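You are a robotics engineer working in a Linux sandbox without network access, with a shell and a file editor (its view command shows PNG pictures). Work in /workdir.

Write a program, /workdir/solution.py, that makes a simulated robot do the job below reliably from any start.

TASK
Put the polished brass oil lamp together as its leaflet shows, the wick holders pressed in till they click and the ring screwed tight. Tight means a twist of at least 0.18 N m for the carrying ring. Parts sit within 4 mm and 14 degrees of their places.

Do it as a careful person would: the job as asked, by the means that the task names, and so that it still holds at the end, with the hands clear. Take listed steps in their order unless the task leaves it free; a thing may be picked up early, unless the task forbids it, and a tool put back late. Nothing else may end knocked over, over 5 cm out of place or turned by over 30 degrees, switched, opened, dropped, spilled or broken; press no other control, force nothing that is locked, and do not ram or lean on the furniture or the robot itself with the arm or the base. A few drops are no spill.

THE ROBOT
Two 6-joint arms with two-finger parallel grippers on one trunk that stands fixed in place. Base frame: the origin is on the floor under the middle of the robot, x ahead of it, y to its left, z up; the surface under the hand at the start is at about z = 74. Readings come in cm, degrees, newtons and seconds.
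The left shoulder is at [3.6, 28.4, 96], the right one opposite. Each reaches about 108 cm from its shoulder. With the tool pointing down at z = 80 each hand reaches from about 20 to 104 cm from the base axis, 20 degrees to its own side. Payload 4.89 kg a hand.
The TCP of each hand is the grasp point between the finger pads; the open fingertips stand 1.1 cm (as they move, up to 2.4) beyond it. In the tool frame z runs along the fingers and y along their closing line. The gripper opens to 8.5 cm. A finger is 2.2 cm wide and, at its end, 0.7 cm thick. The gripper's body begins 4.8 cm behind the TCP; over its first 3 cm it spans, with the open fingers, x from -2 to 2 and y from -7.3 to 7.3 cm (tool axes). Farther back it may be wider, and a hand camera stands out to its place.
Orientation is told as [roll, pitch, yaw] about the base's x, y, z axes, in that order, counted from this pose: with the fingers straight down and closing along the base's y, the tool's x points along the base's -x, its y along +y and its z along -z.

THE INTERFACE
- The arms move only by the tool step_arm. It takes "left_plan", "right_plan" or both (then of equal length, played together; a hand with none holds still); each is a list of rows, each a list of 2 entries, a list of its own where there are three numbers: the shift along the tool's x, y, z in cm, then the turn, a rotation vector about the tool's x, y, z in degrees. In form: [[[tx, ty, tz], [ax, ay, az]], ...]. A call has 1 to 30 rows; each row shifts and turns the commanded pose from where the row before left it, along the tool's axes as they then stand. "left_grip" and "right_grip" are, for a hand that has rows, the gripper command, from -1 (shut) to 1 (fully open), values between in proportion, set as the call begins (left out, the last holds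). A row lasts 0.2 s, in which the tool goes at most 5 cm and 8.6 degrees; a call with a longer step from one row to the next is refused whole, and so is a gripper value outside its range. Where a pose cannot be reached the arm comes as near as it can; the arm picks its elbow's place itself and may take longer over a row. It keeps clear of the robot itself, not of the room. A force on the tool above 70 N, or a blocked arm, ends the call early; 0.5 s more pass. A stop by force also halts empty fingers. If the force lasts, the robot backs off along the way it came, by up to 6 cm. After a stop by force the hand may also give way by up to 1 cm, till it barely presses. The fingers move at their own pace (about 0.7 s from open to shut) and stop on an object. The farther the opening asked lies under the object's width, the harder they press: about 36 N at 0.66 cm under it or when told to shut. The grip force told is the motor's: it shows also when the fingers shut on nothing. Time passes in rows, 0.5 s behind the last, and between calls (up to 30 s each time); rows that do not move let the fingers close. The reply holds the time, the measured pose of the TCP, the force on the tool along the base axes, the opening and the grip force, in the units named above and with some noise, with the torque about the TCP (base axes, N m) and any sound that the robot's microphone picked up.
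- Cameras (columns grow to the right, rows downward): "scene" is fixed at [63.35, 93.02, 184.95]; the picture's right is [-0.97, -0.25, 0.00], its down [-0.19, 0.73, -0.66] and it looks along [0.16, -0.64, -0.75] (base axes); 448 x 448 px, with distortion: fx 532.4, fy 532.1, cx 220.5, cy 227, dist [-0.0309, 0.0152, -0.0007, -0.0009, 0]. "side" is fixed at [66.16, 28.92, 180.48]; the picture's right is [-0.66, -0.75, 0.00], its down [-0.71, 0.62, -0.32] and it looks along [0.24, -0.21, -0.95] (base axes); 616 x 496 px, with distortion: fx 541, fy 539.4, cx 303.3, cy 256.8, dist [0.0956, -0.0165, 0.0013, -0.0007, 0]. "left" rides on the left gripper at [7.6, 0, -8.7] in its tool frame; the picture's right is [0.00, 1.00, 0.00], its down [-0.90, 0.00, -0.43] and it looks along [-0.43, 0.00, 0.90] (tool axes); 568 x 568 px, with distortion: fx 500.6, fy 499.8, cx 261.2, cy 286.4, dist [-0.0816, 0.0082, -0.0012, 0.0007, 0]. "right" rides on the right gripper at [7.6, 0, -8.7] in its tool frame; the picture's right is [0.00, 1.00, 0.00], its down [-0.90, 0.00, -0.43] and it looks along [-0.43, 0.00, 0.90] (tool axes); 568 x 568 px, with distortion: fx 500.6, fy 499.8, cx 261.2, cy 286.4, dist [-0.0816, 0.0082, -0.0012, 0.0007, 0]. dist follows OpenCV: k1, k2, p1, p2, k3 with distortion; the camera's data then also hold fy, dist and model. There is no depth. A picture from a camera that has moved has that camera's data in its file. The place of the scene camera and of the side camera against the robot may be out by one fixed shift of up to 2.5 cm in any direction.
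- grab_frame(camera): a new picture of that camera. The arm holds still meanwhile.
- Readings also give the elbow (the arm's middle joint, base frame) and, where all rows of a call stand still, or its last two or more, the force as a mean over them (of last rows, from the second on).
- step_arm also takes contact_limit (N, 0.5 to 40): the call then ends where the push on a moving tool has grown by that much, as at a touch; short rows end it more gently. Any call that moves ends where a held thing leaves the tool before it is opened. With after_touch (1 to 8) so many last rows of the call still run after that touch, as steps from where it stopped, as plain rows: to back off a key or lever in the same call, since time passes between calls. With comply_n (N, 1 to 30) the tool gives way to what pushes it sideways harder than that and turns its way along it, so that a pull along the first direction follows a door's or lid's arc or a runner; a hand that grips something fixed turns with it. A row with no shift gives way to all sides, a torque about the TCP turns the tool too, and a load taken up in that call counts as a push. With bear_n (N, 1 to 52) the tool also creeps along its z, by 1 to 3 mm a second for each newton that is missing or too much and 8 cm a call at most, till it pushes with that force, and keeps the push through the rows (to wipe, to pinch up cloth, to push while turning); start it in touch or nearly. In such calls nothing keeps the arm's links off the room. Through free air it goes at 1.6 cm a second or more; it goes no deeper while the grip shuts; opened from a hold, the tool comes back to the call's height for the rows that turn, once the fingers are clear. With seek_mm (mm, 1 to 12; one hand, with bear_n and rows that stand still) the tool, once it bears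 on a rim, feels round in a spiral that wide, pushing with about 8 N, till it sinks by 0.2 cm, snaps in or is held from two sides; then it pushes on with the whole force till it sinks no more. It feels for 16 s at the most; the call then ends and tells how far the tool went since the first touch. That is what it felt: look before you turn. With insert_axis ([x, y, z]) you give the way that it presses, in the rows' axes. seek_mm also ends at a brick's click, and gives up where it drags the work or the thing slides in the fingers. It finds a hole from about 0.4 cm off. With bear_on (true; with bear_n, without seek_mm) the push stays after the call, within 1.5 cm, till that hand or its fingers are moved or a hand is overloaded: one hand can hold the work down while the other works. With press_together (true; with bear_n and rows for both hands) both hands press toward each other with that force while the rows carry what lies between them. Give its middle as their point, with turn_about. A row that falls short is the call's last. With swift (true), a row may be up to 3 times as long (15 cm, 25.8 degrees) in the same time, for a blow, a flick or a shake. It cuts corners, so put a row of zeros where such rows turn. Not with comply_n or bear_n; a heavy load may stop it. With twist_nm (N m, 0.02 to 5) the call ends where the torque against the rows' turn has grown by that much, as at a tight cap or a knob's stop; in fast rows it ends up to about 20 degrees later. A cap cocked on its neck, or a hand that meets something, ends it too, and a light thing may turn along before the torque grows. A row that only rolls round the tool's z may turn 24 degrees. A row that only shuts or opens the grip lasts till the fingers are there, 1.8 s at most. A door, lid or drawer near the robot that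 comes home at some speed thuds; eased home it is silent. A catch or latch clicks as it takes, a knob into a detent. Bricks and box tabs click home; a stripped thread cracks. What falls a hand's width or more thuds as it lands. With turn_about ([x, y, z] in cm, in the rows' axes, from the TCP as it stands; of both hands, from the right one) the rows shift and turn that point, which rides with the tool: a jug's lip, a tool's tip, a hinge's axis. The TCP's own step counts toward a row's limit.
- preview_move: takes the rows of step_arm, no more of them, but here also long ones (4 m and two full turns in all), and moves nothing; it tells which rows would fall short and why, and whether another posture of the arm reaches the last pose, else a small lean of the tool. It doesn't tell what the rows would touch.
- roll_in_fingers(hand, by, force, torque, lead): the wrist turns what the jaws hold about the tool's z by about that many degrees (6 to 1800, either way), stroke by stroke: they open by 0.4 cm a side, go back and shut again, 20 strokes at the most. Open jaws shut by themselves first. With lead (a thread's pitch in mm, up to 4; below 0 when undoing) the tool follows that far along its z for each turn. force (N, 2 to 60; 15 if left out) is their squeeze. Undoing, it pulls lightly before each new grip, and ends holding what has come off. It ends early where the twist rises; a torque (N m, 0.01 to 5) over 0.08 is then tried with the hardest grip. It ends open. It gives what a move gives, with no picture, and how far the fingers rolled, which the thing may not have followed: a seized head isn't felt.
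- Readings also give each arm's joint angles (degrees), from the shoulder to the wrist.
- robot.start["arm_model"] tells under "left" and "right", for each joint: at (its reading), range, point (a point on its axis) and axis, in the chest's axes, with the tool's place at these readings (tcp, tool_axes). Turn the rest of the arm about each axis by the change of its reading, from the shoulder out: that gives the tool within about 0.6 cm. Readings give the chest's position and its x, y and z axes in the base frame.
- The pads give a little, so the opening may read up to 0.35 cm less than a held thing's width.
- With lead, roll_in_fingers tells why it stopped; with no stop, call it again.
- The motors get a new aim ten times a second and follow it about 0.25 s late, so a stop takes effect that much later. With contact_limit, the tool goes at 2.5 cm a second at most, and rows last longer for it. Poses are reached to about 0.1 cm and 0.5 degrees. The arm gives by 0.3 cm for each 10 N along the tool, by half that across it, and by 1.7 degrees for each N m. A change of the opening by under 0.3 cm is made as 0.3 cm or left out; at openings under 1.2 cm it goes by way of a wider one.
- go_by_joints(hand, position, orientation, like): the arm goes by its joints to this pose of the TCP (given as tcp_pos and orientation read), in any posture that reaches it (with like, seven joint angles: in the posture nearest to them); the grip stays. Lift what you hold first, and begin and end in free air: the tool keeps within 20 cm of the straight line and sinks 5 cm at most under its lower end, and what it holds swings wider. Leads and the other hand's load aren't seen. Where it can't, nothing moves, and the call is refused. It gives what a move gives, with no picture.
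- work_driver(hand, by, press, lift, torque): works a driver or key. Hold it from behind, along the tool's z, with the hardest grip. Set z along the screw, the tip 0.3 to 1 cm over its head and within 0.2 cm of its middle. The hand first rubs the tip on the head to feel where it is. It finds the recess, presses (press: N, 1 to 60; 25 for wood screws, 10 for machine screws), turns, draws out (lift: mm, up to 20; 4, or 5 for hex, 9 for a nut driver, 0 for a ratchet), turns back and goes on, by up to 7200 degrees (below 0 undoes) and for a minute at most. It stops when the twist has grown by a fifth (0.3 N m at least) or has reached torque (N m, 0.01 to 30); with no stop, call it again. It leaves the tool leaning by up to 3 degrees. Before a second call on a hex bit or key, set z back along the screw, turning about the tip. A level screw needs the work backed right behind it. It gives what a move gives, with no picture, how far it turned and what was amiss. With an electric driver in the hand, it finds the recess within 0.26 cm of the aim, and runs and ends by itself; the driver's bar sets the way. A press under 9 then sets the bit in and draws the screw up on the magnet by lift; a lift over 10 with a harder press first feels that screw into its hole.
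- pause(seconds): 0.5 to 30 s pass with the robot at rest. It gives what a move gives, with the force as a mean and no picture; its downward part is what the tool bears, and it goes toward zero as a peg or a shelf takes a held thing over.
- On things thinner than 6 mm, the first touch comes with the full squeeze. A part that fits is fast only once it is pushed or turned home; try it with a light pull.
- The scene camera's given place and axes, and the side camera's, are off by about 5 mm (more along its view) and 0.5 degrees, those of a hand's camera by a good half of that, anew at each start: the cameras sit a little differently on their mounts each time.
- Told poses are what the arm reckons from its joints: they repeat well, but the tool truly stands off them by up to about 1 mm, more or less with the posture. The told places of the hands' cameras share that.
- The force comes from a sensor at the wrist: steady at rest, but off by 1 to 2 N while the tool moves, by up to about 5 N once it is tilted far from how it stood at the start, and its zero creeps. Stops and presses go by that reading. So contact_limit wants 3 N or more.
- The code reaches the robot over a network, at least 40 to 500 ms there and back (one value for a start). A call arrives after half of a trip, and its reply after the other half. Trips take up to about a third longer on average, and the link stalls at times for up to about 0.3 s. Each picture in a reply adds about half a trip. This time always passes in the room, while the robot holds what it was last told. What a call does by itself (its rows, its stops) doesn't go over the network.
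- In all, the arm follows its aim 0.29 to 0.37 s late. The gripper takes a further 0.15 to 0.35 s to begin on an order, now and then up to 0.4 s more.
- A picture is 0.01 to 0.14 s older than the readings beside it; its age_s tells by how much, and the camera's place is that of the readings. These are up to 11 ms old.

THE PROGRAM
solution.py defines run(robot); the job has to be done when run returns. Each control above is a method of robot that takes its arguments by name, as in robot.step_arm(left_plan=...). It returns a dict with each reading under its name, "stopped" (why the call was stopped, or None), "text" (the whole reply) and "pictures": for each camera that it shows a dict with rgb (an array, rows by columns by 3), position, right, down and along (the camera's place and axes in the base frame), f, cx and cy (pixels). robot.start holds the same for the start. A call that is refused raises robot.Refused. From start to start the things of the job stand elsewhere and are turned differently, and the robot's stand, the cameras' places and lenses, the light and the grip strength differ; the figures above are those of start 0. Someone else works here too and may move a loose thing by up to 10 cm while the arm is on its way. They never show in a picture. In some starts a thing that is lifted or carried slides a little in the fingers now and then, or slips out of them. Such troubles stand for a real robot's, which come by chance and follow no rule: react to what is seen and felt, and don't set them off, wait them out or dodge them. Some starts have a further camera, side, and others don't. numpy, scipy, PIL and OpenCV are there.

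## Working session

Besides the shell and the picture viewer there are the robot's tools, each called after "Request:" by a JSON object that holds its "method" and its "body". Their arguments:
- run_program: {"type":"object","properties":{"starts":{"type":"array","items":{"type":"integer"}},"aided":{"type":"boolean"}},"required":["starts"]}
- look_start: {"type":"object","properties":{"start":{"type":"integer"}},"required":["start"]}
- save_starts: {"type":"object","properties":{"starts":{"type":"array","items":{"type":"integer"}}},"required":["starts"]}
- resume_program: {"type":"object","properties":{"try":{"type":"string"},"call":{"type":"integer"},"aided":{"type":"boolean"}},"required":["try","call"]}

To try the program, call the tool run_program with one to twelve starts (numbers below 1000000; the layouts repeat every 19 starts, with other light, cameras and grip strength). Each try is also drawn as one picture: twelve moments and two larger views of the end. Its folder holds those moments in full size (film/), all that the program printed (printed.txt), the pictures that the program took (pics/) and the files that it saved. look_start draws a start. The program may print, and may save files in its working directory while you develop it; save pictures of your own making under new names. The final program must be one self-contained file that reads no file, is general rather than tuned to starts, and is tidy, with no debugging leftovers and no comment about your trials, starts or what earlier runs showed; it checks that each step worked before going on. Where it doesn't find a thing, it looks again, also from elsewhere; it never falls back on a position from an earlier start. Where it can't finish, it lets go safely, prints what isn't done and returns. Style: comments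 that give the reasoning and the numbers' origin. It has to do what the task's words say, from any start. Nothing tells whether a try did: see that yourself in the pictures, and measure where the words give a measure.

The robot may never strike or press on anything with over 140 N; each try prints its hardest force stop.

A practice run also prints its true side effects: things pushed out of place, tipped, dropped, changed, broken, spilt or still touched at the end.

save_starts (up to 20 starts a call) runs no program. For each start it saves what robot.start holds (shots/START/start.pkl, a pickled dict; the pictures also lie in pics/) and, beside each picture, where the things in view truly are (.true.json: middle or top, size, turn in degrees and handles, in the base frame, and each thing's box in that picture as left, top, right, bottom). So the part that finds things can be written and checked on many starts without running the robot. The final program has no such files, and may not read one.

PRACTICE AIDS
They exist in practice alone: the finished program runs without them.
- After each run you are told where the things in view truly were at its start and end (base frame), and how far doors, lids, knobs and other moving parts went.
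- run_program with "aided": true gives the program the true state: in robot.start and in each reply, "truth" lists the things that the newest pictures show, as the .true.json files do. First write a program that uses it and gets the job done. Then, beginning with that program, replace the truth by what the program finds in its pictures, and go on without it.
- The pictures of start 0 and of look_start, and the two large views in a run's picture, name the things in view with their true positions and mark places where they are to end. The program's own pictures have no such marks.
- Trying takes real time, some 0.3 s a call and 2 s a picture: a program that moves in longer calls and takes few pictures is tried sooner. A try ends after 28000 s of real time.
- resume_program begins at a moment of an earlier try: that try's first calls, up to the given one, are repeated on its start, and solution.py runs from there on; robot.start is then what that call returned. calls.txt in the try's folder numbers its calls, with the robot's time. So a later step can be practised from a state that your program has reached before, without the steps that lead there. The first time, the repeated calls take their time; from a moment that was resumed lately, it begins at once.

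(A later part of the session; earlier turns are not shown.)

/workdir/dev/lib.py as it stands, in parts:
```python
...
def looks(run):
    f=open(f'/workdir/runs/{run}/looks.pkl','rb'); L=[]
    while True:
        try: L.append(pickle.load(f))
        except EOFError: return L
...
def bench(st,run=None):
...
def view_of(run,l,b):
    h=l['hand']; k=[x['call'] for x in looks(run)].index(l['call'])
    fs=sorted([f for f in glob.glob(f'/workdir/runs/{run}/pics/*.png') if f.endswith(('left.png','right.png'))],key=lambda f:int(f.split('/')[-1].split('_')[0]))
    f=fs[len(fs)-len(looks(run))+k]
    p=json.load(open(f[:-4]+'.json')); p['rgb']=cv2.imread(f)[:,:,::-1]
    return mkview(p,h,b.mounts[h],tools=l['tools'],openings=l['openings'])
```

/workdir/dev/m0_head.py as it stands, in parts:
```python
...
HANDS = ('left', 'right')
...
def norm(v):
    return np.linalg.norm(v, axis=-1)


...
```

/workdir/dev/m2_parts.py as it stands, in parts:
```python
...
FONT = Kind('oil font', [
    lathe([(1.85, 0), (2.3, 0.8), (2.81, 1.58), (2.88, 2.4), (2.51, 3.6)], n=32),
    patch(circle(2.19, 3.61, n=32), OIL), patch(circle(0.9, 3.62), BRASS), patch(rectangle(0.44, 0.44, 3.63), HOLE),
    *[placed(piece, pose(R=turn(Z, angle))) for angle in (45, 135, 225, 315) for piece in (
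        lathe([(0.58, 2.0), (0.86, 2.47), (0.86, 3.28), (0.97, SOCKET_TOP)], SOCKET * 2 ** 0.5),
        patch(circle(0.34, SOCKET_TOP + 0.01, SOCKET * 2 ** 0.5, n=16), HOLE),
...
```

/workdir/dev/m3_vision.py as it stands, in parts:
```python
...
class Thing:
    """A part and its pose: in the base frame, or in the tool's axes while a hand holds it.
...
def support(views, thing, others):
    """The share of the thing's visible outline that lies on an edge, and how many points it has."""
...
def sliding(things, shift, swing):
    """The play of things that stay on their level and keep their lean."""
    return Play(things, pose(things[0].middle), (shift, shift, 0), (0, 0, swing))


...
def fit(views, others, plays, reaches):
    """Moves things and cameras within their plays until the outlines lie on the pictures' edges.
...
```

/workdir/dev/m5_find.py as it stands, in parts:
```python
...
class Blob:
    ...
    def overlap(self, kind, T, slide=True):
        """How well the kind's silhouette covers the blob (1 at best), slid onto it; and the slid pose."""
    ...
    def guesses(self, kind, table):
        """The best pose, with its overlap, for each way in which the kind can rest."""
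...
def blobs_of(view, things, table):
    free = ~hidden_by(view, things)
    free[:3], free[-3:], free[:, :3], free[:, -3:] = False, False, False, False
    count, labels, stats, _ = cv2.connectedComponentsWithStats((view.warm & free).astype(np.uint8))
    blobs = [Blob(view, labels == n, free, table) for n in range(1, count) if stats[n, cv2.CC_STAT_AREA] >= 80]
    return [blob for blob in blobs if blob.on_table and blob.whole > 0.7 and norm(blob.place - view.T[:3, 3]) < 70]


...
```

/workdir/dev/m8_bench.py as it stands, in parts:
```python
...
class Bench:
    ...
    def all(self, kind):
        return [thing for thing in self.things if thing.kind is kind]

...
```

```bash
cd /workdir/dev; cat > t_updown.py <<'E'
from lib import *
import sys,time
def scores(blob,things,table):
    out=[]
    for score,T in blob.guesses(FONT,table):
        t=Thing(FONT,T); fit([blob.view],things,[sliding([t],1,10)],(8,5,3,2))
        out.append((score,(blob.overlap(FONT,t.T,False)[0]+support([blob.view],t,things)[0])/2))
    return np.array(out)
for run in sorted(r.split('/')[-1] for r in glob.glob('/workdir/runs/'+sys.argv[1])):
    L=looks(run); S=[x for x in L if not x['things']]
    first=[x for x in L if x['things']][0]
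    b0=bench(first); font=b0.all(FONT)[0]
    row=[]
    for x in S:
        b=bench(x)
        for h in HANDS: b.mounts[h].gains=b0.mounts[h].gains
        v=view_of(run,x,b)
        for blob in blobs_of(v,[],74.0):
            if norm(blob.place-font.middle)<4 and blob.mask.sum()>1000:
                s=scores(blob,[],74.0); row.append('%.2f/%.2f%s'%(s[0,1],s[1,1],'' if blob.whole>.97 else 'c'))
    print(run,*row,flush=True)
E
python3 t_updown.py '03[67]_*'
```

```text
036_start170 0.94/0.49c 0.91/0.44c 0.94/0.52c 0.91/0.47 0.87/0.43c 0.94/0.42 0.92/0.44 0.93/0.49
036_start171 0.49/0.43c 0.92/0.45 0.95/0.52c 0.93/0.47c 0.94/0.48 0.95/0.55c 0.96/0.46 0.96/0.48 0.93/0.49
036_start172 0.93/0.51 0.23/0.19c 0.93/0.53 0.95/0.49 0.86/0.36 0.80/0.35c
036_start173 0.93/0.48c 0.93/0.49 0.36/0.29c 0.96/0.48 0.94/0.37c 0.94/0.50 0.94/0.51 0.95/0.48c
036_start174 0.95/0.52c 0.96/0.46 0.94/0.50c 0.94/0.47 0.94/0.52c 0.94/0.45 0.94/0.43
036_start175 0.84/0.37c 0.96/0.50c 0.97/0.54c 0.76/0.26c 0.91/0.45 0.93/0.52c 0.94/0.51 0.95/0.55 0.97/0.49c 0.91/0.47c
036_start176 0.89/0.50c 0.95/0.53c 0.93/0.46 0.94/0.48c 0.94/0.52 0.92/0.52 0.92/0.49 0.91/0.47 0.23/0.23c
036_start177 0.40/0.19c 0.93/0.48 0.89/0.61c 0.91/0.43c
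036_start178 0.47/0.22c 0.95/0.47c 0.94/0.48 0.67/0.21c 0.93/0.51 0.94/0.47 0.95/0.45 0.94/0.42 0.93/0.54c
036_start179 0.37/0.22c 0.94/0.49c 0.95/0.45 0.94/0.45 0.95/0.48 0.95/0.46 0.96/0.47 0.94/0.46 0.94/0.51c
036_start180 0.93/0.49c 0.96/0.50 0.21/0.24c 0.97/0.59 0.94/0.50c 0.95/0.45 0.95/0.64
036_start181 0.21/0.19c 0.94/0.50c 0.96/0.48 0.42/0.21c 0.94/0.55 0.94/0.51 0.94/0.47 0.97/0.43 0.93/0.59
037_start182 0.96/0.44 0.94/0.53c 0.95/0.57 0.94/0.59c 0.93/0.47 0.96/0.44 0.95/0.61
037_start183 0.94/0.49 0.83/0.26c 0.94/0.51 0.94/0.71 0.91/0.44 0.93/0.72
037_start184 0.82/0.34 0.92/0.45 0.75/0.46 0.95/0.46 0.84/0.30c
037_start185 0.93/0.54c 0.92/0.46 0.94/0.50c 0.93/0.49 0.95/0.54c 0.95/0.40 0.95/0.44 0.94/0.50
037_start186 0.96/0.54 0.21/0.22c 0.90/0.40 0.78/0.42 0.96/0.50 0.82/0.31c
037_start187 0.22/0.29c 0.94/0.47c 0.94/0.48 0.92/0.57c 0.94/0.47 0.93/0.49c 0.95/0.45 0.95/0.47 0.92/0.49
037_start188 0.95/0.45 0.95/0.57c 0.95/0.49 0.95/0.64 0.95/0.55c 0.96/0.49 0.96/0.60
037_start189 0.46/0.44c 0.93/0.45c 0.92/0.51c 0.95/0.50 0.83/0.32c 0.95/0.41 0.93/0.44 0.93/0.49
037_start190 0.65/0.47c 0.94/0.46 0.36/0.29 0.94/0.50c 0.94/0.51 0.97/0.56c 0.95/0.46 0.95/0.47 0.94/0.50
037_start191 0.94/0.49 0.21/0.20c 0.94/0.56 0.94/0.51 0.84/0.40 0.79/0.37c
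037_start192 0.94/0.47c 0.93/0.51 0.89/0.39c 0.94/0.47 0.84/0.33c 0.96/0.49 0.92/0.50 0.86/0.45c
037_start193 0.94/0.49c 0.94/0.46 0.94/0.53c 0.92/0.48 0.92/0.48c 0.94/0.44 0.92/0.47
```

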